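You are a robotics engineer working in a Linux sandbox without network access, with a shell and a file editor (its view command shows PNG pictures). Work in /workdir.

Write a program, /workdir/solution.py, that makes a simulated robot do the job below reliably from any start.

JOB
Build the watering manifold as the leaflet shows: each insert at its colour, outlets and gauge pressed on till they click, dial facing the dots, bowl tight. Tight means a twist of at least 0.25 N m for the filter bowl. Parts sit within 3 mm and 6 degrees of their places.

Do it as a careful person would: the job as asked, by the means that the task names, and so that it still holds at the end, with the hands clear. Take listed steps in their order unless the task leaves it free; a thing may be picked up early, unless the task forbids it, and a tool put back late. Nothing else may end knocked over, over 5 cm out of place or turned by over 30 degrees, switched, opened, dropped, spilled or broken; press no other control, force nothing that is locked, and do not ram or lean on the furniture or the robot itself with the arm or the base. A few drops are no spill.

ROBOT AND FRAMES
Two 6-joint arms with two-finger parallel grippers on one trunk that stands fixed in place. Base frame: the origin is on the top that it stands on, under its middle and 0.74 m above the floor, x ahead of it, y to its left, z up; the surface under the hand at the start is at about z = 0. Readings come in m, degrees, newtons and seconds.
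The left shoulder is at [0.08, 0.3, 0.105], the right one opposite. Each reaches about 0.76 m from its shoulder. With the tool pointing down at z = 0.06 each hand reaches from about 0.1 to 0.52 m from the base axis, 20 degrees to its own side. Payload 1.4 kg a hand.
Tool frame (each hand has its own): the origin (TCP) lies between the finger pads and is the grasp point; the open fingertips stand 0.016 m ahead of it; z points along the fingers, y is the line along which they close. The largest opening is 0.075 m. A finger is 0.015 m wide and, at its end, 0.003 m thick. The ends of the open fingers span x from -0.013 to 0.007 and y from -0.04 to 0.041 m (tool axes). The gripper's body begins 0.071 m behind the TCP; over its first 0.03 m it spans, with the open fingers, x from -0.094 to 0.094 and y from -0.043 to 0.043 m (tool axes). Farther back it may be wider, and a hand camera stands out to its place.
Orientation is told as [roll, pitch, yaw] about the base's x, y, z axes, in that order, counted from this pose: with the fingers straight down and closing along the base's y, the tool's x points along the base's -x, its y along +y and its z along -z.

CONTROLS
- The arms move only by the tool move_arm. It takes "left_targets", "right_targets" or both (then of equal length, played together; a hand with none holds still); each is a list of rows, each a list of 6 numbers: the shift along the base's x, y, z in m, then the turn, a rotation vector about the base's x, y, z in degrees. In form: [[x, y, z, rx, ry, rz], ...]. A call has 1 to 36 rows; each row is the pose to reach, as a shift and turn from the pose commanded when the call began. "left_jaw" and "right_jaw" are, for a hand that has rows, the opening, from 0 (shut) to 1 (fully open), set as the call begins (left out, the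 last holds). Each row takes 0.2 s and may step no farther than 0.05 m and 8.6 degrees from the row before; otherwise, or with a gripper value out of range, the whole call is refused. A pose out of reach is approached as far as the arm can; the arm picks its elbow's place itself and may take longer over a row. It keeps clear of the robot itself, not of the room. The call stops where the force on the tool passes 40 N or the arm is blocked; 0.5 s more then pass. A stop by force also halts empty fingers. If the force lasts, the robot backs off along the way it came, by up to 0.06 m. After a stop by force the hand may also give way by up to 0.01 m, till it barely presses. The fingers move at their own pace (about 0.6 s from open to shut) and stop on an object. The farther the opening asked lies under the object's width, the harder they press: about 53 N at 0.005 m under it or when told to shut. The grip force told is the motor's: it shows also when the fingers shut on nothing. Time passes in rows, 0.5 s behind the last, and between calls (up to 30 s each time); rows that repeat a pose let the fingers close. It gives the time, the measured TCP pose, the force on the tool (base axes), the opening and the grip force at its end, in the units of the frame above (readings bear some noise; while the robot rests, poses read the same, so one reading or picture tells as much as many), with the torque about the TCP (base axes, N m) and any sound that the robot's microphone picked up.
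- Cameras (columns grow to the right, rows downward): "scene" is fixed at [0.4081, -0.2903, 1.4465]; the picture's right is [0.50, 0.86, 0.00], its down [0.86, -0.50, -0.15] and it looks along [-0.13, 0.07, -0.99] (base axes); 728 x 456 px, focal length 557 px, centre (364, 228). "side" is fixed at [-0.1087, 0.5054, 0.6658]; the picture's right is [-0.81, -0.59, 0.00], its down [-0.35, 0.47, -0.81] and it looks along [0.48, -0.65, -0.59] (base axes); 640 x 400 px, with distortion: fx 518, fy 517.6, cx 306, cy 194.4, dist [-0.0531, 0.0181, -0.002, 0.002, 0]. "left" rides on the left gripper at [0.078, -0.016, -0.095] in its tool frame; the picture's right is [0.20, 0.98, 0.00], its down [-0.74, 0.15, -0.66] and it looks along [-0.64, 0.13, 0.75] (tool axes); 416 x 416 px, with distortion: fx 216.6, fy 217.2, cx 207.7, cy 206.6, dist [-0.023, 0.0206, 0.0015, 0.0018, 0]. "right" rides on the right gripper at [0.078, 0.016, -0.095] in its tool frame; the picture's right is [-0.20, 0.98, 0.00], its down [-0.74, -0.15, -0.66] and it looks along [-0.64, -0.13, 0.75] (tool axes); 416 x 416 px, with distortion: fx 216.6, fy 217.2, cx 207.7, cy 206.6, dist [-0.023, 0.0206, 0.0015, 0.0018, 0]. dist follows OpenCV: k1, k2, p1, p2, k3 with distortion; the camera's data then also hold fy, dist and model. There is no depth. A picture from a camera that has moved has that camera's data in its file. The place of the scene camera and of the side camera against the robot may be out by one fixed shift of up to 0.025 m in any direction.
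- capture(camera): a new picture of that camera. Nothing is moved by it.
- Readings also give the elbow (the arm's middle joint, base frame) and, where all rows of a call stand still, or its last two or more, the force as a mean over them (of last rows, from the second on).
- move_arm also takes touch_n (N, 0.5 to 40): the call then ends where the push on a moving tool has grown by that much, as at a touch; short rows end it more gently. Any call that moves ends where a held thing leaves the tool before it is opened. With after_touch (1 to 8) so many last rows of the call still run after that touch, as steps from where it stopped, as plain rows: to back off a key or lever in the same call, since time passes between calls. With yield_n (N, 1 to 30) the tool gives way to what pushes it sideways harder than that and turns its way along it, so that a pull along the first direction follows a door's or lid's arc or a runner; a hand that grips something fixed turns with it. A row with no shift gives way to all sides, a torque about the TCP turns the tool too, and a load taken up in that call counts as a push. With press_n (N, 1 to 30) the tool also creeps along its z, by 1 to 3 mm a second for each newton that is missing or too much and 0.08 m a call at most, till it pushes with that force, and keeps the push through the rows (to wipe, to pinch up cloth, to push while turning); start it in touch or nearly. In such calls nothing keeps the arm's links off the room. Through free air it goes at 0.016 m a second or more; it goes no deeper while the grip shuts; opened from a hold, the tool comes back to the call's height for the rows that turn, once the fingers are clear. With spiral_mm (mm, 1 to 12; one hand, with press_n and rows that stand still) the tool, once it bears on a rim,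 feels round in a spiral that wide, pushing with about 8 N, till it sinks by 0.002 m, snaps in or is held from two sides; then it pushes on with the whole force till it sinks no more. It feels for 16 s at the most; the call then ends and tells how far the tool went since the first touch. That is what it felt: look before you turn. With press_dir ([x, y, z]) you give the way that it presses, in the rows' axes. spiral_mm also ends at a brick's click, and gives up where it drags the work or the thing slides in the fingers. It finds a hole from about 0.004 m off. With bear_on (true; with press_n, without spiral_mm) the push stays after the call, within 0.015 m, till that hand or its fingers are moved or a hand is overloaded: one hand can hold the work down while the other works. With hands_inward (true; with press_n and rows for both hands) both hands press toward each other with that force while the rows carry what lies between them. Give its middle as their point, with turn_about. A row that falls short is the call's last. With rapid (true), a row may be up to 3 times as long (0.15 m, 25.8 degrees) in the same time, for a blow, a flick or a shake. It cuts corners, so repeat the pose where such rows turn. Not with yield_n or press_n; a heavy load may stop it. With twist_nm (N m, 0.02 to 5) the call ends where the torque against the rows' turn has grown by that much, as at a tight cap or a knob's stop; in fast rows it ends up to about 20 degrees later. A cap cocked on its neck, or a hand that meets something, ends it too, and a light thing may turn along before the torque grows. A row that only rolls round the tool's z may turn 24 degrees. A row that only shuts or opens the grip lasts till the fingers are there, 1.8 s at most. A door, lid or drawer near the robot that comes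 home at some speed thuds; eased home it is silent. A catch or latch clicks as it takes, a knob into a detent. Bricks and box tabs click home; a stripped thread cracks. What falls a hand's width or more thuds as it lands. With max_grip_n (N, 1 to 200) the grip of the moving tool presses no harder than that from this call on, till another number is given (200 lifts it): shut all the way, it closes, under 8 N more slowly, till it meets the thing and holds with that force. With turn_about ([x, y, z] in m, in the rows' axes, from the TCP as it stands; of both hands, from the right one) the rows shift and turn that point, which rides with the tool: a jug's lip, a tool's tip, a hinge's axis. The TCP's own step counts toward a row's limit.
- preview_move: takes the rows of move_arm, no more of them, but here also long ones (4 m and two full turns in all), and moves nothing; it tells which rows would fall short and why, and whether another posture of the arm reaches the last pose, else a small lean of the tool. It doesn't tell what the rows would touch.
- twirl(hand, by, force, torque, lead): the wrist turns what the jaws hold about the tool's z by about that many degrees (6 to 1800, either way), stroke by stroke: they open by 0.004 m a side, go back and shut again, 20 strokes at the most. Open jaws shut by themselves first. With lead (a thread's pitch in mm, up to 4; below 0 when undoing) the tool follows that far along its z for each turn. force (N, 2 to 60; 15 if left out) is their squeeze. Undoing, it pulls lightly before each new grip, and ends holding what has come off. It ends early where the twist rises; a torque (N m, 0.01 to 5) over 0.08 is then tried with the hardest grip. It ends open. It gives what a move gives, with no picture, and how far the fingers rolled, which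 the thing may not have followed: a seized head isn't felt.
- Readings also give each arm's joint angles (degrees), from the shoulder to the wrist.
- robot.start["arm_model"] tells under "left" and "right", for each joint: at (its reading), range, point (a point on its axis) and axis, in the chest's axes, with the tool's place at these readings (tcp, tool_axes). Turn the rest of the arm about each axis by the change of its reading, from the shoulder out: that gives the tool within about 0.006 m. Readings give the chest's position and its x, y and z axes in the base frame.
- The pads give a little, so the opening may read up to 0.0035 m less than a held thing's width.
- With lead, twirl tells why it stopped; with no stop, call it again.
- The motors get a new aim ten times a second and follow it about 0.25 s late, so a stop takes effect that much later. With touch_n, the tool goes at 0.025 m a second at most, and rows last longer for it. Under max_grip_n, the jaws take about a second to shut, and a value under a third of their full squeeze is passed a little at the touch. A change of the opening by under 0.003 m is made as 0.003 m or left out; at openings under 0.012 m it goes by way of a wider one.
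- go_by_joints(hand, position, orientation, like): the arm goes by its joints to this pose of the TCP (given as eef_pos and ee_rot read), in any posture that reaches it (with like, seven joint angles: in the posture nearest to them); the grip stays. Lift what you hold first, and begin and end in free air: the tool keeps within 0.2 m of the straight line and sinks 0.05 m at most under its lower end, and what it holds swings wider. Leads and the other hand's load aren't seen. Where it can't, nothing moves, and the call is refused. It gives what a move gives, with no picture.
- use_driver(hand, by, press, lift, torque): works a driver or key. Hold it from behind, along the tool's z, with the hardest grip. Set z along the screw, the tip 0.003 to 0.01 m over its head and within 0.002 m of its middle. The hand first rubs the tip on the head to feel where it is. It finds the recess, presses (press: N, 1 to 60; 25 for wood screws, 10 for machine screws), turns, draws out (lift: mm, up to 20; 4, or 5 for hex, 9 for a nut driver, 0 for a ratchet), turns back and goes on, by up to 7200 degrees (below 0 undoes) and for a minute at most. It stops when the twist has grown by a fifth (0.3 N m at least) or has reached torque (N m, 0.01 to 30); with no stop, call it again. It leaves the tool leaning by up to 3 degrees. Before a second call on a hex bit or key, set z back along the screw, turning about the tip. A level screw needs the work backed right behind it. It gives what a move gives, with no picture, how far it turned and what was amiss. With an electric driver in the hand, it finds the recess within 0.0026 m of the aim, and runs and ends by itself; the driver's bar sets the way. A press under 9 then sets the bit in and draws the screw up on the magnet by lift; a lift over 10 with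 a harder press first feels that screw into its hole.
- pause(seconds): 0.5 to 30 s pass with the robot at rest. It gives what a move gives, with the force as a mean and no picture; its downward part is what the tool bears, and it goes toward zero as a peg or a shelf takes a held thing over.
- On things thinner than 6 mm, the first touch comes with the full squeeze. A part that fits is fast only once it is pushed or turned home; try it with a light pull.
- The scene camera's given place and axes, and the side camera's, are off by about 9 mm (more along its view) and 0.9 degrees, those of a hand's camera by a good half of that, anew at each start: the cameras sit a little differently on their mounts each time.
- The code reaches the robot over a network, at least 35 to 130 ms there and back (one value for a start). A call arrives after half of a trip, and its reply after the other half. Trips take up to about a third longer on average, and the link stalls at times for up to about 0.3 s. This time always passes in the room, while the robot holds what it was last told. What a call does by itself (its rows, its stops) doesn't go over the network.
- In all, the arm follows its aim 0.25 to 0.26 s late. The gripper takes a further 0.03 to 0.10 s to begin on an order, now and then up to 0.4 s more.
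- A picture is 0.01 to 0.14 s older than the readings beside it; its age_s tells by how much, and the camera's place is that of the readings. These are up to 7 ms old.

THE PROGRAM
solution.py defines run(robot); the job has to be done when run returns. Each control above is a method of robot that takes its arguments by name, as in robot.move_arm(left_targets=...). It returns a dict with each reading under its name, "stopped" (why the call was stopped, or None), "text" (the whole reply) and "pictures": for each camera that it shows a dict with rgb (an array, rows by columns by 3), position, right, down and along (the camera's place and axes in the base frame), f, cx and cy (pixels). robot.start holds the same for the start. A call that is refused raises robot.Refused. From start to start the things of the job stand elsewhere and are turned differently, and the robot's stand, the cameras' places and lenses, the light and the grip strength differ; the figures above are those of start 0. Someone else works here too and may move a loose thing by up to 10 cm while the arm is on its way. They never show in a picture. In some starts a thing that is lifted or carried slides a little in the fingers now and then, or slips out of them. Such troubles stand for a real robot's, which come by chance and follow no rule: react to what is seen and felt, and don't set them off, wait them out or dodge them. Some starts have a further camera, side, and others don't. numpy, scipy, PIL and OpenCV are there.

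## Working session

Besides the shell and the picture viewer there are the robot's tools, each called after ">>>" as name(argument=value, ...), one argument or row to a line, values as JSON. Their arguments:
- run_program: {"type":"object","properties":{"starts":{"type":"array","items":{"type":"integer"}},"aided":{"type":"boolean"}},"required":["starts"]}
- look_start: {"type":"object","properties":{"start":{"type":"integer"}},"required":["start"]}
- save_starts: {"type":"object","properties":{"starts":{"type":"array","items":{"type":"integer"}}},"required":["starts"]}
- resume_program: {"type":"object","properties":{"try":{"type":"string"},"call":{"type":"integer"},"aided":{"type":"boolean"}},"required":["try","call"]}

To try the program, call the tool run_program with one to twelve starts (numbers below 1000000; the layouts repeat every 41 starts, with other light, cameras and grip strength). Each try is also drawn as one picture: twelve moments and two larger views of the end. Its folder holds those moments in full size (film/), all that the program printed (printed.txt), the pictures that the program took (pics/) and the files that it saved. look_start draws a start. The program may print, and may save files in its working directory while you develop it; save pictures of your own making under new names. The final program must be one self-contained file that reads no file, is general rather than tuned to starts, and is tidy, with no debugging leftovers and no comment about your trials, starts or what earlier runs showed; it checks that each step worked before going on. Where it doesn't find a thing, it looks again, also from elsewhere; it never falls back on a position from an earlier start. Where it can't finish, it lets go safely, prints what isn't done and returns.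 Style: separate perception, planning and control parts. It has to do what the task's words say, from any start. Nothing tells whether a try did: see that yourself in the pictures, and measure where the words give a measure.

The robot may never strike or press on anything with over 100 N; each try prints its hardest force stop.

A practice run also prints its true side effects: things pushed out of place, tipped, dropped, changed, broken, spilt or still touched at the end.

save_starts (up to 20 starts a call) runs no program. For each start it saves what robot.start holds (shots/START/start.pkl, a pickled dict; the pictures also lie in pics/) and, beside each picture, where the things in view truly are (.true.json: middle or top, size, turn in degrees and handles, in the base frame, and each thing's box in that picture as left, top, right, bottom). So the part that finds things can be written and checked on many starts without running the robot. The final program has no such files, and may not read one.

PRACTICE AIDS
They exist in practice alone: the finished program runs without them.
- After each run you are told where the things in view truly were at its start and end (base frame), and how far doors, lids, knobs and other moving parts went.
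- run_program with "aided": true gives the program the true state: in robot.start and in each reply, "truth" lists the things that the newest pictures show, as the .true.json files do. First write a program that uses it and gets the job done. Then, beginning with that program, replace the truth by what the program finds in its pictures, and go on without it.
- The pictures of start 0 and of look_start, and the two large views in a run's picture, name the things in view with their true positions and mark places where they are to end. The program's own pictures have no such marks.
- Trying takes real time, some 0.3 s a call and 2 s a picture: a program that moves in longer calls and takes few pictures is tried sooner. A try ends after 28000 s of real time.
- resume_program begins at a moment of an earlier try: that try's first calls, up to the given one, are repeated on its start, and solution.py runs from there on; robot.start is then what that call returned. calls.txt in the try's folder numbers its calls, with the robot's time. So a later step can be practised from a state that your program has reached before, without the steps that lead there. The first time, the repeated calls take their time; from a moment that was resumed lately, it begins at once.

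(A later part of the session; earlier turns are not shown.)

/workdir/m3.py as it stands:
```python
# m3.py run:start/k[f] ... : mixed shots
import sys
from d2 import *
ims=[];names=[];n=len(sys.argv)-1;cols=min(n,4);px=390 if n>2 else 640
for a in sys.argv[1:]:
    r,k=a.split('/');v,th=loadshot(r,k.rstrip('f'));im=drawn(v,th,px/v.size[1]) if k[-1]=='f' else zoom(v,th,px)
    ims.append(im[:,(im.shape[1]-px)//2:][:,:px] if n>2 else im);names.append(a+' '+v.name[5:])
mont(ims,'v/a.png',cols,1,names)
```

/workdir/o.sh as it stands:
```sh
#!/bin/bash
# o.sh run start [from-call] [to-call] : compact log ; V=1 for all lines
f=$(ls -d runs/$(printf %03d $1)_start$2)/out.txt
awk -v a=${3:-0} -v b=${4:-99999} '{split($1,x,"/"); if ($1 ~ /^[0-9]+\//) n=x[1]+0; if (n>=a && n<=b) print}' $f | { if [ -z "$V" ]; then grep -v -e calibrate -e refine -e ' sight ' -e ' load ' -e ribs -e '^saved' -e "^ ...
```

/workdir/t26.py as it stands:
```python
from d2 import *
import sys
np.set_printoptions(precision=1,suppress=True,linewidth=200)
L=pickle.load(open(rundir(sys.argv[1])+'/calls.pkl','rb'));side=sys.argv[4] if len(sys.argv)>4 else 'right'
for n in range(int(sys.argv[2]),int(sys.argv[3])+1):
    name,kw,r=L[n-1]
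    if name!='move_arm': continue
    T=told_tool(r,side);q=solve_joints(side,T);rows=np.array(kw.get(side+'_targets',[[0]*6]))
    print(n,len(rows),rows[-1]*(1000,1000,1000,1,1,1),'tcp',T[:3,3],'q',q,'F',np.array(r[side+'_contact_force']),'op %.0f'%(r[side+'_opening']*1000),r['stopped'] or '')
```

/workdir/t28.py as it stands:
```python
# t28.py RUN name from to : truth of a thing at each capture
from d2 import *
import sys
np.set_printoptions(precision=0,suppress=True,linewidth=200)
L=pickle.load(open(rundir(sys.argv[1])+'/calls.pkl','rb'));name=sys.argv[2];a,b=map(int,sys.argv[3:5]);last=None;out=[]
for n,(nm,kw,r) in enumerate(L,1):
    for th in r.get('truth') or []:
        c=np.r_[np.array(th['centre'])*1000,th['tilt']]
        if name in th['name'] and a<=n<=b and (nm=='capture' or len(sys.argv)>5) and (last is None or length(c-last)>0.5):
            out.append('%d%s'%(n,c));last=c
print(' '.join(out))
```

>>> run_program(
  starts=[301,306,300,303,309,310,317,318,319,324,326,295],
  aided=true,
)

```text
start 301: the program ran to its end; ended at 1912 s after 1316 calls; force stops 1, the hardest at 56 N; side effects: none; picture: runs/035_start301/film.png
truly, at the start (base frame, m): blue flow insert middle [0.382, 0.254, 0.014], turned -143.0 degrees; yellow flow insert middle [0.297, 0.153, 0.014], turned 105.0 degrees; red flow insert middle [0.579, 0.054, 0.014], turned 66.0 degrees; white flow insert middle [0.458, 0.156, 0.02], turned 1.0 degrees; green flow insert middle [0.416, 0.155, 0.02], turned 1.0 degrees; filter screen middle [0.123, -0.144, 0.035], turned -142.0 degrees; seal ring middle [0.011, 0.122, 0.011], turned 3.0 degrees; barbed outlet middle [0.611, -0.058, 0.015], turned 154.0 degrees; barbed outlet middle [0.726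, 0.007, 0.015], turned -100.0 degrees; barbed outlet middle [0.488, -0.036, 0.016], turned -109.0 degrees; barbed outlet middle [0.644, 0.088, 0.015], turned -14.0 degrees; barbed outlet middle [0.627, 0.173, 0.015], turned 130.0 degrees; filter bowl middle [0.144, 0.186, 0.025], turned 33.0 degrees; pressure gauge middle [0.285, 0.214, 0.01], turned -77.0 degrees; leaflet middle [0.401, 0.409, 0.133], turned -1.0 degrees; insert strip middle [0.458, 0.156, 0.009], turned 1.0 degrees
truly, at the end (base frame, m): blue flow insert middle [0.275, 0.042, 0.058], turned -176.0 degrees; yellow flow insert middle [0.325, 0.042, 0.058], turned 110.0 degrees; red flow insert middle [0.375, 0.042, 0.058], turned 75.0 degrees; white flow insert middle [0.425, 0.042, 0.058], turned 21.0 degrees; green flow insert middle [0.475, 0.042, 0.059], turned 17.0 degrees; filter screen middle [0.155, 0.042, 0.077], turned -90.0 degrees; seal ring middle [0.156, 0.042, 0.045], turned 97.0 degrees; barbed outlet middle [0.375, 0.042, 0.069], turned -103.0 degrees; barbed outlet middle [0.475, 0.042, 0.069], turned -68.0 degrees; barbed outlet middle [0.325, 0.042, 0.069], turned -35.0 degrees; barbed outlet middle [0.275, 0.042, 0.069], turned 76.0 degrees; barbed outlet middle [0.425, 0.042, 0.069], turned -109.0 degrees; filter bowl middle [0.155, 0.042, 0.087], turned 180.0 degrees; pressure gauge middle [0.22, 0.042, 0.079], turned 7.0 degrees; leaflet middle [0.401, 0.409, 0.133], turned -1.0 degrees; ring rest middle [0.009, 0.122, 0.006], turned 4.0 degrees

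start 306: the program ran to its end; ended at 1330 s after 944 calls; force stops 0; side effects: none; picture: runs/035_start306/film.png
truly, at the start (base frame, m): blue flow insert middle [0.525, -0.445, 0.014], turned 25.0 degrees; yellow flow insert middle [0.44, -0.356, 0.02], turned -90.0 degrees; red flow insert middle [0.393, -0.501, 0.014], turned -3.0 degrees; white flow insert middle [0.417, -0.289, 0.014], turned 129.0 degrees; green flow insert middle [0.397, -0.382, 0.014], turned 54.0 degrees; filter screen middle [0.122, -0.193, 0.035], turned 44.0 degrees; seal ring middle [0.357, -0.023, 0.011], turned -105.0 degrees; barbed outlet middle [0.203, -0.579, 0.015], turned 55.0 degrees; barbed outlet middle [0.38, -0.643, 0.015], turned -129.0 degrees; barbed outlet middle [0.359, -0.556, 0.015], turned -124.0 degrees; barbed outlet middle [0.47, -0.584, 0.015], turned -6.0 degrees; barbed outlet middle [0.674, -0.53, 0.015], turned 156.0 degrees; filter bowl middle [0.45, -0.029, 0.025], turned -169.0 degrees; pressure gauge middle [0.515, -0.27, 0.01], turned -26.0 degrees; tool case middle [0.47, 0.22, 0.058], turned 179.0 degrees; insert strip middle [0.44, -0.44, 0.009], turned -90.0 degrees
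truly, at the end (base frame, m): blue flow insert middle [0.342, -0.275, 0.058], turned 43.0 degrees; yellow flow insert middle [0.342, -0.325, 0.058], turned -85.0 degrees; red flow insert middle [0.342, -0.375, 0.058], turned -10.0 degrees; white flow insert middle [0.342, -0.425, 0.058], turned 104.0 degrees; green flow insert middle [0.342, -0.475, 0.058], turned 33.0 degrees; filter screen middle [0.342, -0.155, 0.077], turned 177.0 degrees; seal ring middle [0.342, -0.154, 0.045], turned -129.0 degrees; barbed outlet middle [0.342, -0.325, 0.069], turned -122.0 degrees; barbed outlet middle [0.342, -0.375, 0.069], turned -150.0 degrees; barbed outlet middle [0.342, -0.475, 0.069], turned -173.0 degrees; barbed outlet middle [0.342, -0.275, 0.069], turned 129.0 degrees; barbed outlet middle [0.342, -0.425, 0.069], turned -166.0 degrees; filter bowl middle [0.342, -0.155, 0.087], turned 116.0 degrees; pressure gauge middle [0.342, -0.22, 0.079], turned -90.0 degrees; tool case middle [0.47, 0.22, 0.058], turned 179.0 degrees; insert strip middle [0.44, -0.44, 0.009], turned -90.0 degrees

start 300: the program ran to its end; ended at 1619 s after 1064 calls; force stops 0; side effects: none; picture: runs/035_start300/film.png
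truly, at the start (base frame, m): blue flow insert middle [0.402, -0.372, 0.008], turned -170.0 degrees; yellow flow insert middle [0.398, -0.139, 0.008], turned -175.0 degrees; red flow insert middle [0.44, -0.424, 0.02], turned -90.0 degrees; white flow insert middle [0.503, -0.258, 0.014], turned 0.0 degrees; green flow insert middle [0.44, -0.298, 0.02], turned -90.0 degrees; filter screen middle [0.526, -0.298, 0.035], turned 23.0 degrees; seal ring middle [0.243, 0.075, 0.011], turned -106.0 degrees; barbed outlet middle [0.16, -0.382, 0.015], turned -139.0 degrees; barbed outlet middle [0.245, -0.507, 0.015], turned -45.0 degrees; barbed outlet middle [0.326, -0.453, 0.015], turned -153.0 degrees; barbed outlet middle [0.533, -0.571, 0.015], turned -76.0 degrees; barbed outlet middle [0.373, -0.53, 0.015], turned -36.0 degrees; filter bowl middle [0.5, 0.029, 0.025], turned 129.0 degrees; pressure gauge middle [0.397, -0.186, 0.019], turned -148.0 degrees; tool case middle [0.47, 0.32, 0.058], turned 179.0 degrees; coiled garden hose middle [0.46, -0.72, 0.032], turned -90.0 degrees
truly, at the end (base frame, m): blue flow insert middle [0.342, -0.175, 0.058], turned 100.0 degrees; yellow flow insert middle [0.342, -0.225, 0.058], turned -46.0 degrees; red flow insert middle [0.343, -0.275, 0.058], turned -72.0 degrees; white flow insert middle [0.342, -0.325, 0.058], turned -100.0 degrees; green flow insert middle [0.343, -0.375, 0.058], turned -160.0 degrees; filter screen middle [0.342, -0.055, 0.077], turned 63.0 degrees; seal ring middle [0.342, -0.056, 0.045], turned -136.0 degrees; barbed outlet middle [0.342, -0.375, 0.069], turned -138.0 degrees; barbed outlet middle [0.342, -0.275, 0.069], turned -130.0 degrees; barbed outlet middle [0.342, -0.325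, 0.069], turned -117.0 degrees; barbed outlet middle [0.342, -0.175, 0.069], turned 150.0 degrees; barbed outlet middle [0.342, -0.225, 0.069], turned -75.0 degrees; filter bowl middle [0.342, -0.055, 0.087], turned 168.0 degrees; pressure gauge middle [0.342, -0.12, 0.079], turned -91.0 degrees; tool case middle [0.47, 0.32, 0.058], turned 179.0 degrees; ring rest middle [0.243, 0.075, 0.006], turned -106.0 degrees

start 303: the program ran to its end; ended at 1317 s after 918 calls; force stops 0; side effects: none; picture: runs/035_start303/film.png
truly, at the start (base frame, m): blue flow insert middle [0.409, -0.468, 0.008], turned 177.0 degrees; yellow flow insert middle [0.4, -0.373, 0.014], turned -129.0 degrees; red flow insert middle [0.445, -0.517, 0.02], turned -95.0 degrees; white flow insert middle [0.569, -0.327, 0.014], turned -42.0 degrees; green flow insert middle [0.456, -0.392, 0.02], turned -95.0 degrees; filter screen middle [0.396, -0.066, 0.035], turned 143.0 degrees; seal ring middle [0.371, 0.029, 0.011], turned -74.0 degrees; barbed outlet middle [0.286, -0.57, 0.027], turned -78.0 degrees; barbed outlet middle [0.314, -0.73, 0.015], turned 172.0 degrees; barbed outlet middle [0.263, -0.514, 0.027], turned -108.0 degrees; barbed outlet middle [0.405, -0.661, 0.015], turned -37.0 degrees; barbed outlet middle [0.613, -0.532, 0.015], turned 150.0 degrees; filter bowl middle [0.526, -0.121, 0.025], turned 75.0 degrees; pressure gauge middle [0.533, -0.251, 0.01], turned -45.0 degrees; tool case middle [0.47, 0.22, 0.058], turned 179.0 degrees; insert strip middle [0.453, -0.433, 0.009], turned -95.0 degrees
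truly, at the end (base frame, m): blue flow insert middle [0.342, -0.275, 0.058], turned -151.0 degrees; yellow flow insert middle [0.342, -0.325, 0.058], turned -124.0 degrees; red flow insert middle [0.342, -0.375, 0.058], turned 180.0 degrees; white flow insert middle [0.342, -0.425, 0.058], turned -50.0 degrees; green flow insert middle [0.342, -0.475, 0.058], turned -109.0 degrees; filter screen middle [0.342, -0.155, 0.077], turned 134.0 degrees; seal ring middle [0.342, -0.155, 0.045], turned -164.0 degrees; barbed outlet middle [0.342, -0.275, 0.069], turned -24.0 degrees; barbed outlet middle [0.342, -0.425, 0.069], turned -140.0 degrees; barbed outlet middle [0.342, -0.325, 0.069], turned -140.0 degrees; barbed outlet middle [0.342, -0.375, 0.069], turned -150.0 degrees; barbed outlet middle [0.342, -0.475, 0.069], turned -125.0 degrees; filter bowl middle [0.342, -0.155, 0.087], turned -3.0 degrees; pressure gauge middle [0.342, -0.22, 0.079], turned -90.0 degrees; tool case middle [0.47, 0.22, 0.058], turned 179.0 degrees; insert strip middle [0.452, -0.433, 0.009], turned -95.0 degrees

start 309: the program ran to its end; ended at 1261 s after 903 calls; force stops 0; side effects: none; picture: runs/035_start309/film.png
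truly, at the start (base frame, m): blue flow insert middle [0.528, -0.479, 0.014], turned 106.0 degrees; yellow flow insert middle [0.394, -0.328, 0.014], turned -93.0 degrees; red flow insert middle [0.44, -0.524, 0.02], turned -90.0 degrees; white flow insert middle [0.489, -0.323, 0.014], turned 178.0 degrees; green flow insert middle [0.503, -0.356, 0.014], turned -175.0 degrees; filter screen middle [0.166, -0.22, 0.035], turned -112.0 degrees; seal ring middle [0.302, 0.021, 0.011], turned -75.0 degrees; barbed outlet middle [0.251, -0.586, 0.015], turned -96.0 degrees; barbed outlet middle [0.323, -0.662, 0.015], turned -131.0 degrees; barbed outlet middle [0.352, -0.565, 0.015], turned 16.0 degrees; barbed outlet middle [0.54, -0.62, 0.027], turned -81.0 degrees; barbed outlet middle [0.412, -0.653, 0.015], turned -111.0 degrees; filter bowl middle [0.467, 0.009, 0.025], turned -16.0 degrees; pressure gauge middle [0.517, -0.258, 0.01], turned 51.0 degrees; tool case middle [0.47, 0.22, 0.058], turned 179.0 degrees; insert strip middle [0.44, -0.44, 0.009], turned -90.0 degrees
truly, at the end (base frame, m): blue flow insert middle [0.342, -0.275, 0.058], turned 126.0 degrees; yellow flow insert middle [0.342, -0.325, 0.058], turned -75.0 degrees; red flow insert middle [0.342, -0.375, 0.058], turned 15.0 degrees; white flow insert middle [0.342, -0.425, 0.058], turned 63.0 degrees; green flow insert middle [0.342, -0.475, 0.058], turned 168.0 degrees; filter screen middle [0.342, -0.155, 0.077], turned 32.0 degrees; seal ring middle [0.343, -0.155, 0.045], turned -95.0 degrees; barbed outlet middle [0.342, -0.375, 0.069], turned -150.0 degrees; barbed outlet middle [0.342, -0.475, 0.069], turned -149.0 degrees; barbed outlet middle [0.342, -0.325, 0.069],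 turned -93.0 degrees; barbed outlet middle [0.342, -0.275, 0.069], turned -51.0 degrees; barbed outlet middle [0.342, -0.425, 0.069], turned -148.0 degrees; filter bowl middle [0.342, -0.155, 0.087], turned -162.0 degrees; pressure gauge middle [0.342, -0.22, 0.079], turned -91.0 degrees; tool case middle [0.47, 0.22, 0.058], turned 179.0 degrees; insert strip middle [0.44, -0.44, 0.009], turned -90.0 degrees

start 310: the program ran to its end; ended at 1524 s after 1030 calls; force stops 0; side effects: none; picture: runs/035_start310/film.png
truly, at the start (base frame, m): blue flow insert middle [0.537, -0.342, 0.014], turned -46.0 degrees; yellow flow insert middle [0.426, -0.177, 0.008], turned -93.0 degrees; red flow insert middle [0.44, -0.424, 0.02], turned -90.0 degrees; white flow insert middle [0.536, -0.242, 0.014], turned 155.0 degrees; green flow insert middle [0.489, -0.264, 0.014], turned -168.0 degrees; filter screen middle [0.495, -0.207, 0.035], turned 98.0 degrees; seal ring middle [0.322, 0.142, 0.011], turned -121.0 degrees; barbed outlet middle [0.216, -0.362, 0.015], turned -57.0 degrees; barbed outlet middle [0.266, -0.443, 0.015], turned 157.0 degrees; barbed outlet middle [0.347, -0.486, 0.015], turned 131.0 degrees; barbed outlet middle [0.485, -0.522, 0.015], turned 77.0 degrees; barbed outlet middle [0.511, -0.443, 0.015], turned 64.0 degrees; filter bowl middle [0.525, 0.051, 0.025], turned -132.0 degrees; pressure gauge middle [0.406, -0.034, 0.016], turned -63.0 degrees; tool case middle [0.47, 0.32, 0.058], turned 179.0 degrees; ring rest middle [0.322, 0.142, 0.006], turned -121.0 degrees
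truly, at the end (base frame, m): blue flow insert middle [0.342, -0.175, 0.058], turned -22.0 degrees; yellow flow insert middle [0.342, -0.225, 0.058], turned -153.0 degrees; red flow insert middle [0.342, -0.275, 0.058], turned -69.0 degrees; white flow insert middle [0.342, -0.325, 0.058], turned -34.0 degrees; green flow insert middle [0.342, -0.375, 0.058], turned -112.0 degrees; filter screen middle [0.342, -0.055, 0.077], turned 131.0 degrees; seal ring middle [0.342, -0.054, 0.045], turned 118.0 degrees; barbed outlet middle [0.342, -0.275, 0.069], turned -133.0 degrees; barbed outlet middle [0.342, -0.375, 0.069], turned -133.0 degrees; barbed outlet middle [0.342, -0.225, 0.069], turned 126.0 degrees; barbed outlet middle [0.342, -0.325, 0.069], turned -100.0 degrees; barbed outlet middle [0.342, -0.175, 0.069], turned 149.0 degrees; filter bowl middle [0.342, -0.055, 0.087], turned 150.0 degrees; pressure gauge middle [0.342, -0.12, 0.079], turned -90.0 degrees; tool case middle [0.47, 0.32, 0.058], turned 179.0 degrees; ring rest middle [0.322, 0.141, 0.006], turned -121.0 degrees

start 317: the program ran to its end; ended at 1252 s after 792 calls; force stops 0; side effects: none; picture: runs/035_start317/film.png
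truly, at the start (base frame, m): blue flow insert middle [0.357, -0.528, 0.009], turned -29.0 degrees; yellow flow insert middle [0.441, -0.331, 0.014], turned -149.0 degrees; red flow insert middle [0.345, -0.554, 0.014], turned -65.0 degrees; white flow insert middle [0.502, -0.498, 0.014], turned -129.0 degrees; green flow insert middle [0.343, -0.435, 0.014], turned -8.0 degrees; filter screen middle [0.156, -0.236, 0.035], turned -15.0 degrees; seal ring middle [0.151, -0.039, 0.011], turned -69.0 degrees; barbed outlet middle [0.214, -0.543, 0.015], turned -5.0 degrees; barbed outlet middle [0.105, -0.563, 0.015], turned 170.0 degrees; barbed outlet middle [0.289, -0.56, 0.027], turned -70.0 degrees; barbed outlet middle [0.216, -0.672, 0.015], turned 116.0 degrees; barbed outlet middle [0.497, -0.562, 0.015], turned 32.0 degrees; filter bowl middle [0.552, 0.006, 0.025], turned 129.0 degrees; pressure gauge middle [0.416, -0.14, 0.01], turned -153.0 degrees; tool case middle [0.42, 0.22, 0.058], turned 179.0 degrees; insert strip middle [0.39, -0.44, 0.009], turned -90.0 degrees
truly, at the end (base frame, m): blue flow insert middle [0.292, -0.275, 0.058], turned 128.0 degrees; yellow flow insert middle [0.292, -0.325, 0.058], turned -145.0 degrees; red flow insert middle [0.292, -0.375, 0.058], turned -71.0 degrees; white flow insert middle [0.292, -0.425, 0.058], turned -136.0 degrees; green flow insert middle [0.292, -0.475, 0.058], turned -56.0 degrees; filter screen middle [0.292, -0.155, 0.077], turned 83.0 degrees; seal ring middle [0.292, -0.155, 0.045], turned -114.0 degrees; barbed outlet middle [0.292, -0.375, 0.069], turned -151.0 degrees; barbed outlet middle [0.292, -0.425, 0.069], turned -150.0 degrees; barbed outlet middle [0.292, -0.275, 0.069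], turned -26.0 degrees; barbed outlet middle [0.292, -0.475, 0.069], turned -145.0 degrees; barbed outlet middle [0.292, -0.325, 0.069], turned -119.0 degrees; filter bowl middle [0.673, 0.121, 0.025], turned -144.0 degrees; pressure gauge middle [0.416, -0.14, 0.01], turned -153.0 degrees; tool case middle [0.42, 0.22, 0.058], turned 179.0 degrees; insert strip middle [0.391, -0.44, 0.009], turned -90.0 degrees

start 318: the program ran to its end; ended at 1110 s after 842 calls; force stops 0; side effects: none; picture: runs/035_start318/film.png
truly, at the start (base frame, m): blue flow insert middle [0.501, -0.378, 0.014], turned 32.0 degrees; yellow flow insert middle [0.526, -0.222, 0.014], turned -176.0 degrees; red flow insert middle [0.437, -0.5, 0.014], turned 105.0 degrees; white flow insert middle [0.44, -0.34, 0.02], turned -90.0 degrees; green flow insert middle [0.393, -0.205, 0.014], turned 140.0 degrees; filter screen middle [0.232, 0.156, 0.035], turned 51.0 degrees; seal ring middle [0.239, 0.061, 0.011], turned -106.0 degrees; barbed outlet middle [0.257, -0.408, 0.027], turned -51.0 degrees; barbed outlet middle [0.285, -0.582, 0.015], turned 31.0 degrees; barbed outlet middle [0.38, -0.484, 0.015], turned 67.0 degrees; barbed outlet middle [0.415, -0.557, 0.015], turned -37.0 degrees; barbed outlet middle [0.556, -0.476, 0.015], turned 0.0 degrees; filter bowl middle [0.423, 0.131, 0.025], turned 119.0 degrees; pressure gauge middle [0.492, -0.023, 0.01], turned 117.0 degrees; tool case middle [0.47, 0.32, 0.058], turned 179.0 degrees; ring rest middle [0.239, 0.061, 0.006], turned -106.0 degrees
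truly, at the end (base frame, m): blue flow insert middle [0.342, -0.175, 0.058], turned 65.0 degrees; yellow flow insert middle [0.342, -0.225, 0.058], turned -175.0 degrees; red flow insert middle [0.342, -0.275, 0.058], turned 125.0 degrees; white flow insert middle [0.342, -0.325, 0.058], turned -79.0 degrees; green flow insert middle [0.342, -0.375, 0.058], turned 109.0 degrees; filter screen middle [0.342, -0.055, 0.077], turned 31.0 degrees; seal ring middle [0.343, -0.056, 0.045], turned -142.0 degrees; barbed outlet middle [0.342, -0.175, 0.069], turned 22.0 degrees; barbed outlet middle [0.342, -0.225, 0.069], turned -105.0 degrees; barbed outlet middle [0.342, -0.325, 0.069], turned -121.0 degrees; barbed outlet middle [0.342, -0.275, 0.069], turned -90.0 degrees; barbed outlet middle [0.342, -0.375, 0.069], turned -120.0 degrees; filter bowl middle [0.342, -0.055, 0.087], turned -126.0 degrees; pressure gauge middle [0.342, -0.12, 0.079], turned -91.0 degrees; tool case middle [0.47, 0.32, 0.058], turned 179.0 degrees; ring rest middle [0.24, 0.062, 0.006], turned -107.0 degrees

start 319: the program ran to its end; ended at 1304 s after 885 calls; force stops 0; side effects: none; picture: runs/035_start319/film.png
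truly, at the start (base frame, m): blue flow insert middle [0.575, -0.318, 0.014], turned -103.0 degrees; yellow flow insert middle [0.535, -0.141, 0.014], turned -172.0 degrees; red flow insert middle [0.504, -0.384, 0.014], turned 61.0 degrees; white flow insert middle [0.401, -0.242, 0.014], turned 55.0 degrees; green flow insert middle [0.554, -0.198, 0.014], turned 64.0 degrees; filter screen middle [0.531, 0.136, 0.035], turned 32.0 degrees; seal ring middle [0.235, 0.073, 0.011], turned -109.0 degrees; barbed outlet middle [0.288, -0.455, 0.015], turned -111.0 degrees; barbed outlet middle [0.361, -0.529, 0.015], turned 103.0 degrees; barbed outlet middle [0.367, -0.459, 0.015], turned -3.0 degrees; barbed outlet middle [0.568, -0.497, 0.015], turned 5.0 degrees; barbed outlet middle [0.443, -0.543, 0.015], turned 122.0 degrees; filter bowl middle [0.508, 0.049, 0.025], turned 140.0 degrees; pressure gauge middle [0.51, -0.055, 0.01], turned 40.0 degrees; tool case middle [0.47, 0.32, 0.058], turned 179.0 degrees; ring rest middle [0.235, 0.073, 0.006], turned -109.0 degrees
truly, at the end (base frame, m): blue flow insert middle [0.342, -0.175, 0.058], turned -72.0 degrees; yellow flow insert middle [0.342, -0.225, 0.058], turned -175.0 degrees; red flow insert middle [0.342, -0.275, 0.058], turned 65.0 degrees; white flow insert middle [0.343, -0.325, 0.058], turned 47.0 degrees; green flow insert middle [0.342, -0.375, 0.058], turned 41.0 degrees; filter screen middle [0.342, -0.055, 0.077], turned 30.0 degrees; seal ring middle [0.342, -0.055, 0.045], turned -132.0 degrees; barbed outlet middle [0.342, -0.325, 0.069], turned 145.0 degrees; barbed outlet middle [0.342, -0.375, 0.069], turned -108.0 degrees; barbed outlet middle [0.342, -0.225, 0.069], turned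 -92.0 degrees; barbed outlet middle [0.342, -0.175, 0.069], turned 150.0 degrees; barbed outlet middle [0.342, -0.275, 0.069], turned -110.0 degrees; filter bowl middle [0.342, -0.055, 0.087], turned -48.0 degrees; pressure gauge middle [0.342, -0.12, 0.079], turned -91.0 degrees; tool case middle [0.47, 0.32, 0.058], turned 179.0 degrees; ring rest middle [0.235, 0.073, 0.006], turned -109.0 degrees

start 324: the program ran to its end; ended at 1234 s after 908 calls; force stops 0; side effects: none; picture: runs/035_start324/film.png
truly, at the start (base frame, m): blue flow insert middle [0.546, -0.277, 0.014], turned 75.0 degrees; yellow flow insert middle [0.504, -0.236, 0.014], turned 108.0 degrees; red flow insert middle [0.522, -0.407, 0.014], turned -115.0 degrees; white flow insert middle [0.537, -0.314, 0.014], turned -116.0 degrees; green flow insert middle [0.55, -0.218, 0.014], turned -22.0 degrees; filter screen middle [0.267, -0.015, 0.035], turned 37.0 degrees; seal ring middle [0.285, 0.107, 0.011], turned -75.0 degrees; barbed outlet middle [0.254, -0.468, 0.027], turned -67.0 degrees; barbed outlet middle [0.32, -0.565, 0.015], turned -52.0 degrees; barbed outlet middle [0.357, -0.472, 0.015], turned -164.0 degrees; barbed outlet middle [0.494, -0.581, 0.015], turned 2.0 degrees; barbed outlet middle [0.494, -0.51, 0.015], turned 159.0 degrees; filter bowl middle [0.538, 0.083, 0.025], turned -178.0 degrees; pressure gauge middle [0.509, -0.047, 0.01], turned 120.0 degrees; tool case middle [0.47, 0.32, 0.058], turned 179.0 degrees; insert strip middle [0.44, -0.34, 0.009], turned -90.0 degrees
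truly, at the end (base frame, m): blue flow insert middle [0.342, -0.175, 0.058], turned 109.0 degrees; yellow flow insert middle [0.342, -0.225, 0.058], turned 121.0 degrees; red flow insert middle [0.342, -0.275, 0.058], turned -98.0 degrees; white flow insert middle [0.342, -0.325, 0.058], turned -108.0 degrees; green flow insert middle [0.342, -0.375, 0.058], turned -44.0 degrees; filter screen middle [0.342, -0.055, 0.077], turned 34.0 degrees; seal ring middle [0.342, -0.055, 0.045], turned -31.0 degrees; barbed outlet middle [0.342, -0.175, 0.069], turned -1.0 degrees; barbed outlet middle [0.342, -0.225, 0.069], turned -90.0 degrees; barbed outlet middle [0.342, -0.325, 0.069], turned -100.0 degrees; barbed outlet middle [0.342, -0.375, 0.069], turned -138.0 degrees; barbed outlet middle [0.342, -0.275, 0.069], turned -130.0 degrees; filter bowl middle [0.342, -0.055, 0.087], turned -49.0 degrees; pressure gauge middle [0.342, -0.12, 0.079], turned -91.0 degrees; tool case middle [0.47, 0.32, 0.058], turned 179.0 degrees; ring rest middle [0.285, 0.107, 0.006], turned -75.0 degrees

start 326: the program ran to its end; ended at 1349 s after 962 calls; force stops 0; side effects: none; picture: runs/035_start326/film.png
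truly, at the start (base frame, m): blue flow insert middle [0.56, -0.358, 0.014], turned -38.0 degrees; yellow flow insert middle [0.49, -0.273, 0.014], turned -61.0 degrees; red flow insert middle [0.521, -0.373, 0.014], turned 30.0 degrees; white flow insert middle [0.425, -0.322, 0.02], turned -89.0 degrees; green flow insert middle [0.424, -0.28, 0.02], turned -89.0 degrees; filter screen middle [0.341, 0.143, 0.035], turned -49.0 degrees; seal ring middle [0.201, -0.011, 0.011], turned -97.0 degrees; barbed outlet middle [0.327, -0.457, 0.015], turned -171.0 degrees; barbed outlet middle [0.294, -0.58, 0.015], turned -117.0 degrees; barbed outlet middle [0.401, -0.48, 0.015], turned -149.0 degrees; barbed outlet middle [0.465, -0.559, 0.015], turned 161.0 degrees; barbed outlet middle [0.495, -0.481, 0.015], turned -100.0 degrees; filter bowl middle [0.448, -0.015, 0.025], turned -87.0 degrees; pressure gauge middle [0.54, -0.186, 0.01], turned -134.0 degrees; tool case middle [0.47, 0.32, 0.058], turned 179.0 degrees; coiled garden hose middle [0.46, -0.72, 0.032], turned -90.0 degrees
truly, at the end (base frame, m): blue flow insert middle [0.342, -0.175, 0.058], turned -18.0 degrees; yellow flow insert middle [0.342, -0.225, 0.058], turned -47.0 degrees; red flow insert middle [0.342, -0.275, 0.058], turned 35.0 degrees; white flow insert middle [0.342, -0.325, 0.058], turned -87.0 degrees; green flow insert middle [0.342, -0.375, 0.058], turned -106.0 degrees; filter screen middle [0.342, -0.055, 0.077], turned -62.0 degrees; seal ring middle [0.342, -0.055, 0.045], turned -127.0 degrees; barbed outlet middle [0.342, -0.375, 0.069], turned -120.0 degrees; barbed outlet middle [0.342, -0.225, 0.069], turned -102.0 degrees; barbed outlet middle [0.342, -0.275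, 0.069], turned -130.0 degrees; barbed outlet middle [0.342, -0.325, 0.069], turned -80.0 degrees; barbed outlet middle [0.342, -0.175, 0.069], turned 150.0 degrees; filter bowl middle [0.342, -0.055, 0.087], turned -62.0 degrees; pressure gauge middle [0.342, -0.12, 0.079], turned -90.0 degrees; tool case middle [0.47, 0.32, 0.058], turned 179.0 degrees; insert strip middle [0.424, -0.322, 0.009], turned -89.0 degrees

start 295: the program ran to its end; ended at 1194 s after 884 calls; force stops 0; side effects: none; picture: runs/035_start295/film.png
truly, at the start (base frame, m): blue flow insert middle [0.506, -0.457, 0.014], turned 30.0 degrees; yellow flow insert middle [0.531, -0.251, 0.014], turned 38.0 degrees; red flow insert middle [0.486, -0.554, 0.014], turned -111.0 degrees; white flow insert middle [0.437, -0.437, 0.02], turned -89.0 degrees; green flow insert middle [0.532, -0.295, 0.014], turned -48.0 degrees; filter screen middle [0.501, -0.366, 0.035], turned 119.0 degrees; seal ring middle [0.426, 0.025, 0.011], turned -91.0 degrees; barbed outlet middle [0.291, -0.555, 0.015], turned -145.0 degrees; barbed outlet middle [0.199, -0.63, 0.015], turned 6.0 degrees; barbed outlet middle [0.281, -0.634, 0.027], turned -107.0 degrees; barbed outlet middle [0.383, -0.651, 0.015], turned 146.0 degrees; barbed outlet middle [0.452, -0.61, 0.027], turned -76.0 degrees; filter bowl middle [0.425, -0.062, 0.025], turned -178.0 degrees; pressure gauge middle [0.393, -0.267, 0.034], turned 43.0 degrees; tool case middle [0.47, 0.22, 0.058], turned 179.0 degrees; ring rest middle [0.426, 0.025, 0.006], turned -91.0 degrees
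truly, at the end (base frame, m): blue flow insert middle [0.342, -0.275, 0.058], turned 45.0 degrees; yellow flow insert middle [0.342, -0.325, 0.058], turned -57.0 degrees; red flow insert middle [0.342, -0.375, 0.058], turned -89.0 degrees; white flow insert middle [0.342, -0.425, 0.058], turned -107.0 degrees; green flow insert middle [0.342, -0.475, 0.058], turned -175.0 degrees; filter screen middle [0.342, -0.155, 0.077], turned 153.0 degrees; seal ring middle [0.341, -0.154, 0.045], turned -179.0 degrees; barbed outlet middle [0.342, -0.475, 0.069], turned -108.0 degrees; barbed outlet middle [0.342, -0.375, 0.069], turned -149.0 degrees; barbed outlet middle [0.342, -0.275, 0.069], turned -44.0 degrees; barbed outlet middle [0.342, -0.425, 0.069], turned -162.0 degrees; barbed outlet middle [0.342, -0.325, 0.069], turned -113.0 degrees; filter bowl middle [0.342, -0.155, 0.087], turned -82.0 degrees; pressure gauge middle [0.342, -0.22, 0.079], turned -90.0 degrees; tool case middle [0.47, 0.22, 0.058], turned 179.0 degrees; insert strip middle [0.437, -0.437, 0.009], turned -89.0 degrees
```

```bash
cd /workdir; cat > sb.sh <<'E'
grep -a -e SETBACK -e END -e Error -e "Not done" runs/$1_*/out.txt | sed 's/runs.[0-9]*_start//; s/.out.txt//' | cut -c1-150 | awk '{k=$0; sub(/:[0-9]+\/[0-9]+s/,"",k); if(k!=p) print; p=k}'
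E
sh sb.sh 035;  V=1 ./o.sh 35 301 1190 1316 | grep -v -e '^gauge' -e refine -e agreement | cut -c1-170 | tail -62
```

```text
295:637/874s SETBACK it doesn't go in 
295:END 884 1193.7 142.357953148
300:47/108s SETBACK it isn't where it was seen 
300:923/1432s SETBACK the right arm was stopped in row 3 (right hand): the held thing left the tool; the commanded pose is now the measured one 
300:936/1457s SETBACK it isn't where it was seen 
300:END 1064 1618.9 270.407411605
301:288/412s SETBACK the right arm was stopped in row 1 (right hand): the arm was blocked; the commanded pose is now the measured one 
301:634/935s SETBACK it isn't where it was seen 
301:981/1440s SETBACK it doesn't go in 
301:END 1316 1911.7 222.825857544
303:END 918 1316.5 149.032337625
306:824/1163s SETBACK it isn't where it was seen 
306:END 944 1329.8 195.077542435
309:423/610s SETBACK the right arm was stopped in row 6 (right hand): the held thing left the tool; the commanded pose is now the measured one 
309:END 903 1261.3 150.940494119
310:231/346s SETBACK it isn't where it was seen 
310:447/695s SETBACK the right arm was stopped in row 4 (right hand): the held thing left the tool; the commanded pose is now the measured one 
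310:END 1030 1524.4 240.098675715
317:720/1055s SETBACK it isn't where it was seen 
317:750/1100s SETBACK the fingers didn't get hold of it 
317:755/1116s SETBACK the hand can't get at it 
317:Not done: filter bowl, gauge
317:END 792 1251.8 259.647060648
318:END 842 1109.7 132.896207262
319:443/681s SETBACK it isn't where it was seen 
319:END 885 1304.0 191.476333018
324:END 908 1233.7 153.354566832
326:END 962 1349.4 198.015374178
1198/1741s turn 109 0.43 48.6 21 [-0.4 0 0.4]
1199/1742s turn 108 0.41 48.6 20.5 [0.2 0.4 -0.6]
1200/1743s turn 106 0.34 48.2 20.4 [0 -1 -1.5]
1201/1744s turn 105 0.29 48.2 20 [0 -1.3 -1.4]
1202/1745s turn 103 0.38 48.2 21.2 [-1.6 -0.2 -1.3]
1204/1748s turn 102 0.39 47.9 31.7 [-1.3 0 -1.1]
1205/1748s turn 100 0.34 47.9 30.4 [-1 -0.6 -1.]
1206/1749s turn 98.7 0.36 47.5 29.8 [0.1 -0.6 -2.3]
1207/1750s turn 97.2 0.55 47.5 29.7 [0.4 1.1 -1.3]
1208/1751s turn 95.7 0.64 47.5 29.8 [-0.6 -2.2 -1.6]
1213/1756s sight (93 0.861 [-0.6 -0.2 0.5 -0.1 -0.1 -0.])
1213/1756s verify filter bowl [0.2 0.1 -0.6 0.1 0.1 0.1] 93 0.877 ((screen [155 42 77.] 0 -90) (ring [156 42 45.] 0 97) (bowl [155 42 87.] 0 180))
saved filter_bowl 1213
1213/1756s ===== gauge
1220/1777s dial -0.73 0.0015636594
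1220/1777s dial -0.402 0.020299055
1220/1777s dial -0.729 0.0015612533
1220/1777s fetch [300.6 210.6 9.7] 90 17.4 ((l 90 90) (l -58 0)) [-46 0 10.] 57
1224/1787s pregrasp [-3.6 -0.6 -1.9 1.7 -0.9 -1.9] 117 0.798
1229/1792s reached [0 0.] [0.1 -0.3 -0.6 0.2 0.1 0.] [1.8 -0.3 -0.3]
1230/1794s gripped 42.8
1233/1796s load [-0.3 -0.1 -0.1 0.4 -0.5 -0.6] 103 0.76 42.8
1233/1796s deliver 17 ((l 90 90) (l -58 0))
1236/1806s load [-0.5 0 0.2 0.8 -0.6 -0.1] 110 0.798 42.8
1242/1812s set down [0.9 -0.2 0.1 -1.4 -0.6 0.1] [-1.1 2.1 -0.9]
1244/1815s fetch [270 -140 9.8] 90 10 ((l -58 0)) [37.2 0 33.8] 51
1249/1825s pregrasp [-1.8 -0.2 -2.7 -0.6 0.5 -0.3] 118 0.808
1255/1831s reached [0 0.] [-0.6 -0.3 2.5 -0.1 0.4 -0.1] [-3.9 3.3 0.9]
1256/1833s gripped 42.5
1259/1835s load [0.2 0.6 1.2 1.5 4.7 -0.6] 135 0.774 42.5
1259/1835s deliver 13 ((l -62 0) (r -12 0))
1263/1845s load [1.1 -0.2 -1.9 0.5 3.2 -0.6] 65.5 0.619 42.5
1263/1845s sight (143 0.624 [-0.1 -0.4 -0.2 -0.3 0.1 -0.1])
1267/1849s load [0.5 -0.2 -1.1 1 2.4 0.2] 64.7 0.675 42.5
1267/1849s sight (147 0.639 [-0.2 -0.1 -0.1 -0.1 0.1 -0.1])
1272/1853s load [0.3 -0.1 -1 0.8 2 0.2] 63.1 0.645 42.5
1272/1853s sight (163 0.688 [-0.2 -0.3 -0.1 -0.2 0.1 -0.1])
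1272/1853s aligned [-0.2 0 -0.5 -0.1 -0.1 0.3]
1276/1857s lowered [-0.1 0.1 4.] [0.4 1.8 6.7]
1279/1859s load [1.6 -0.3 -1.7 -1.3 -1.8 -0.5] 42.5 0.665 42.5
1279/1859s sight (134 0.65 [-0.2 0 0 -0.1 0.1 -0.2])
1279/1859s fastened [-0.2 -1 3.8]
1281/1862s fetch [231.6 37.4 78.3] 0 2.91 ((r -12 0)) [8.4 0 54.] 33
1287/1875s pregrasp [1.5 -0.3 0.6 0.1 0 -2.5] 60 0.652
1295/1883s reached [0 0.] [-1.5 -4 -4 -0.2 0.4 3.] [0 0.5 0.3]
1296/1884s gripped 19.1
1298/1886s load [1 -0.2 -1.5 0 -0.5 0.2] 57.8 0.765 19.1
1298/1886s sight None
1298/1886s turn in 16.6 [0.4 -0.6 3.2] [-0.2 0.6 -0.3]
1301/1888s load [0.6 -0.1 -1.3 -0.3 -0.1 0.1] 40.9 0.87 19.1
1301/1888s sight None
1301/1888s turn in -1.5 [0.7 -0.3 2.3] [0.9 2 2.5]
1303/1891s push 5 [0.5 -0.1 0.8] 1.09 [1.2 1.5 12.2]
1304/1892s push 10 [0.4 -0.1 -0.3] 1.28 [1 0 18.3]
 # 1305 move_arm {'heard': 'snap'}
1305/1893s push 16 [0.2 -1 -2.9] 1.11 [0.7 -0.6 22.9]
1314/1904s sight (110 0.917 [-0.7 0.5 -0.4 -0.2 0.2 0.1])
1314/1904s dial 0.825 0.04996211
1314/1904s verify gauge [0.4 -2.9 2 -4.3 -0.7 3.] 78 0.605 ((gauge [220 42 79.] 0 7))
saved gauge 1314
The manifold is built.
END 1316 1911.7 222.825857544
```

```bash
cd /workdir; ls runs/035_start301/*.jpg | xargs -n1 basename | tail -6 | tr '\n' ' '; n=$(ls runs/035_start301/*.jpg | wc -l); ./py m3.py 35:301/$((n-3))f 35:301/$((n-2))f 35:301/$((n-1))f 35:301/${n}f; ./py t28.py 35:301 gauge 1275 1316 | cut -c1-500; ./py t26.py 35:301 1284 1306 | cut -c1-200;  sed -n '/^def sight_board/,/^class Calibration/p' src/c_perception.py
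```

```text
p164_load.jpg p165_load.jpg p166_pregrasp.jpg p167_load.jpg p168_load.jpg p169_verify.jpg 1279[220.  43.  81.   3.] 1287[220.  42.  80.   0.] 1298[220.  41.  80.   1.] 1310[220.  42.  79.   0.]
1284 21 [  67.9  465.8 -105.2   12.8   16.5   33.6] tcp [216.   28.5 111.2] q [61.7 22.9 79.1 78.8  8.4 79.2] F [1.3 4.1 0.6] op 53 
1288 2 [ 3.1  1.9 -4.   0.3 -0.5 -2.9] tcp [217.4  30.2 105.2] q [61.7 23.  80.3 77.6  8.6 82.1] F [-1.4 -1.1 -0.9] op 33 
1289 1 [ 2.7 -1.7  2.1  0.8 -0.2  1. ] tcp [219.2  31.  107.3] q [61.4 22.5 80.6 76.9  8.5 81.4] F [-0.7 -0.4  0. ] op 33 
1290 1 [ 0.7 -0.5  1.5  0.3 -0.2  0.1] tcp [220.4  31.2 108.7] q [61.3 22.2 80.6 76.7  8.5 81.2] F [0.7 2.4 0.7] op 33 
1291 1 [-0.8  0.6  1.6  0.2 -0.2  0.1] tcp [220.2  30.9 110.3] q [61.3 22.  80.6 76.7  8.5 81. ] F [0.7 2.9 1.3] op 33 
1292 2 [ -2.3   0.4 -24.8  -2.2   0.5  -2. ] tcp [219.4  31.   95. ] q [61.7 22.7 83.  74.7  9.1 82.9] F [-0.8 -1.3 -0.2] op 33 
1293 1 [ 1.6  2.5 10.6  1.9 -0.7  1.2] tcp [219.8  31.8  94.9] q [61.7 22.4 83.4 74.   9.1 82.5] F [1.4 3.5 0.8] op 33 
1294 1 [-0.4 -1.6  0.  -0.1  0.1  0.2] tcp [219.3  31.   96.8] q [61.7 22.  83.5 74.   9.  82.1] F [-0.8 -0.8 -0.6] op 33 
1295 1 [ 0.6  0.6 -2.8 -0.2  0.1  0.2] tcp [220.1  31.4  96.8] q [61.6 22.  83.6 73.8  9.1 82. ] F [0.  0.5 0.3] op 33 
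1296 1 [0. 0. 0. 0. 0. 0.] tcp [221.4  34.4  97.1] q [61.6 22.  83.5 73.1  8.9 81.9] F [0.9 0.4 0.9] op 19 
1299 4 [-4.  -3.2 -5.8  0.3  0.7 18.7] tcp [220.   34.1  96.2] q [61.8 21.3 84.8 68.9  7.7 63.9] F [1.5 3.4 3.6] op 19 
1302 1 [ 1.9  0.1 -1.4 -0.4 -0.6 -0.9] tcp [220.   34.3  96. ] q [61.8 21.3 84.8 68.8  7.8 63.9] F [0.9 0.1 3.8] op 19 
1303 3 [ -6.9  -6.8 -23.9  -3.1   2.4   3.1] tcp [219.4  34.2  94.7] q [61.9 21.1 85.3 68.   7.4 61.4] F [ 1.2  1.5 12.2] op 19 
1304 3 [ -3.7  -6.1 -12.6  -2.1   1.2   2.6] tcp [218.9  34.1  93.5] q [62.1 20.8 86.  67.   7.5 59.2] F [ 1.   0.  18.3] op 19 
1305 3 [ -4.9  -7.9 -14.2  -2.6   1.2   2.6] tcp [218.5  33.4  90.9] q [62.3 20.9 86.4 66.6  7.7 58.3] F [ 0.7 -0.6 22.9] op 19 
1306 3 [11.  20.5 38.7  8.1 -3.8  0.6] tcp [219.5  35.1  94. ] q [62.1 20.7 86.1 66.5  7.4 58.3] F [ 1.5  2.7 10.5] op 19 
def sight_board(view, board, mounted, pivot, doubt):
    """The board as a hand camera shows it, if it is within doubt mm of its expected pose; else None."""
    local = place(inverse(board), pivot)
    prior = spread(doubt, doubt / 6 + 0.5)
    starts = [board]
    if doubt > 8:
        poses = [nudged(board, (0, 0, z, 0, 0, yaw), pivot) for z in (-10, 0, 10) for yaw in range(-10, 11, 2)]
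        starts += [pose for _, pose in match(view, BOARD, poses, doubt, 3)[:4]]
    reaches = (9, 7, 5, 4, 3, 2, 2) if doubt > 8 else (5, 3, 2, 2)
    edges = functools.partial(board_edges, mounted=mounted)
    fit = max((fit_pose(view, edges, start, prior, local, reaches) for start in starts),
              key=lambda candidate: candidate.support)
    return fit if fit.support > (60 if doubt > 8 else 25) and fit.share > 0.55 else None


def sight_uprights(view, board):
    """The board as the gauge's port and the mounted bowl show it, which they do from the side too; else None."""
    shape = Shape().drum("brass", 10.8, BODY_TOP, 56.65, 0.5, x=GAUGE_X)
    shape.pieces += [replace(piece, points=piece.points + (HEAD_X, 0, BOWL_HOME), level=piece.level + BOWL_HOME)
                     for piece in SHAPES["bowl"].pieces]
    fit = fit_pose(view, lambda seen, now, reach: shape_edges(seen, shape, now, reach), board,
                   spread(2.5, 0.5), (GAUGE_X, 0, GAUGE_PORT_TOP), (4, 3, 2, 2), swell=0.4)
    return fit if fit.support > 100 and fit.share > 0.6 else None


class Calibration:
```

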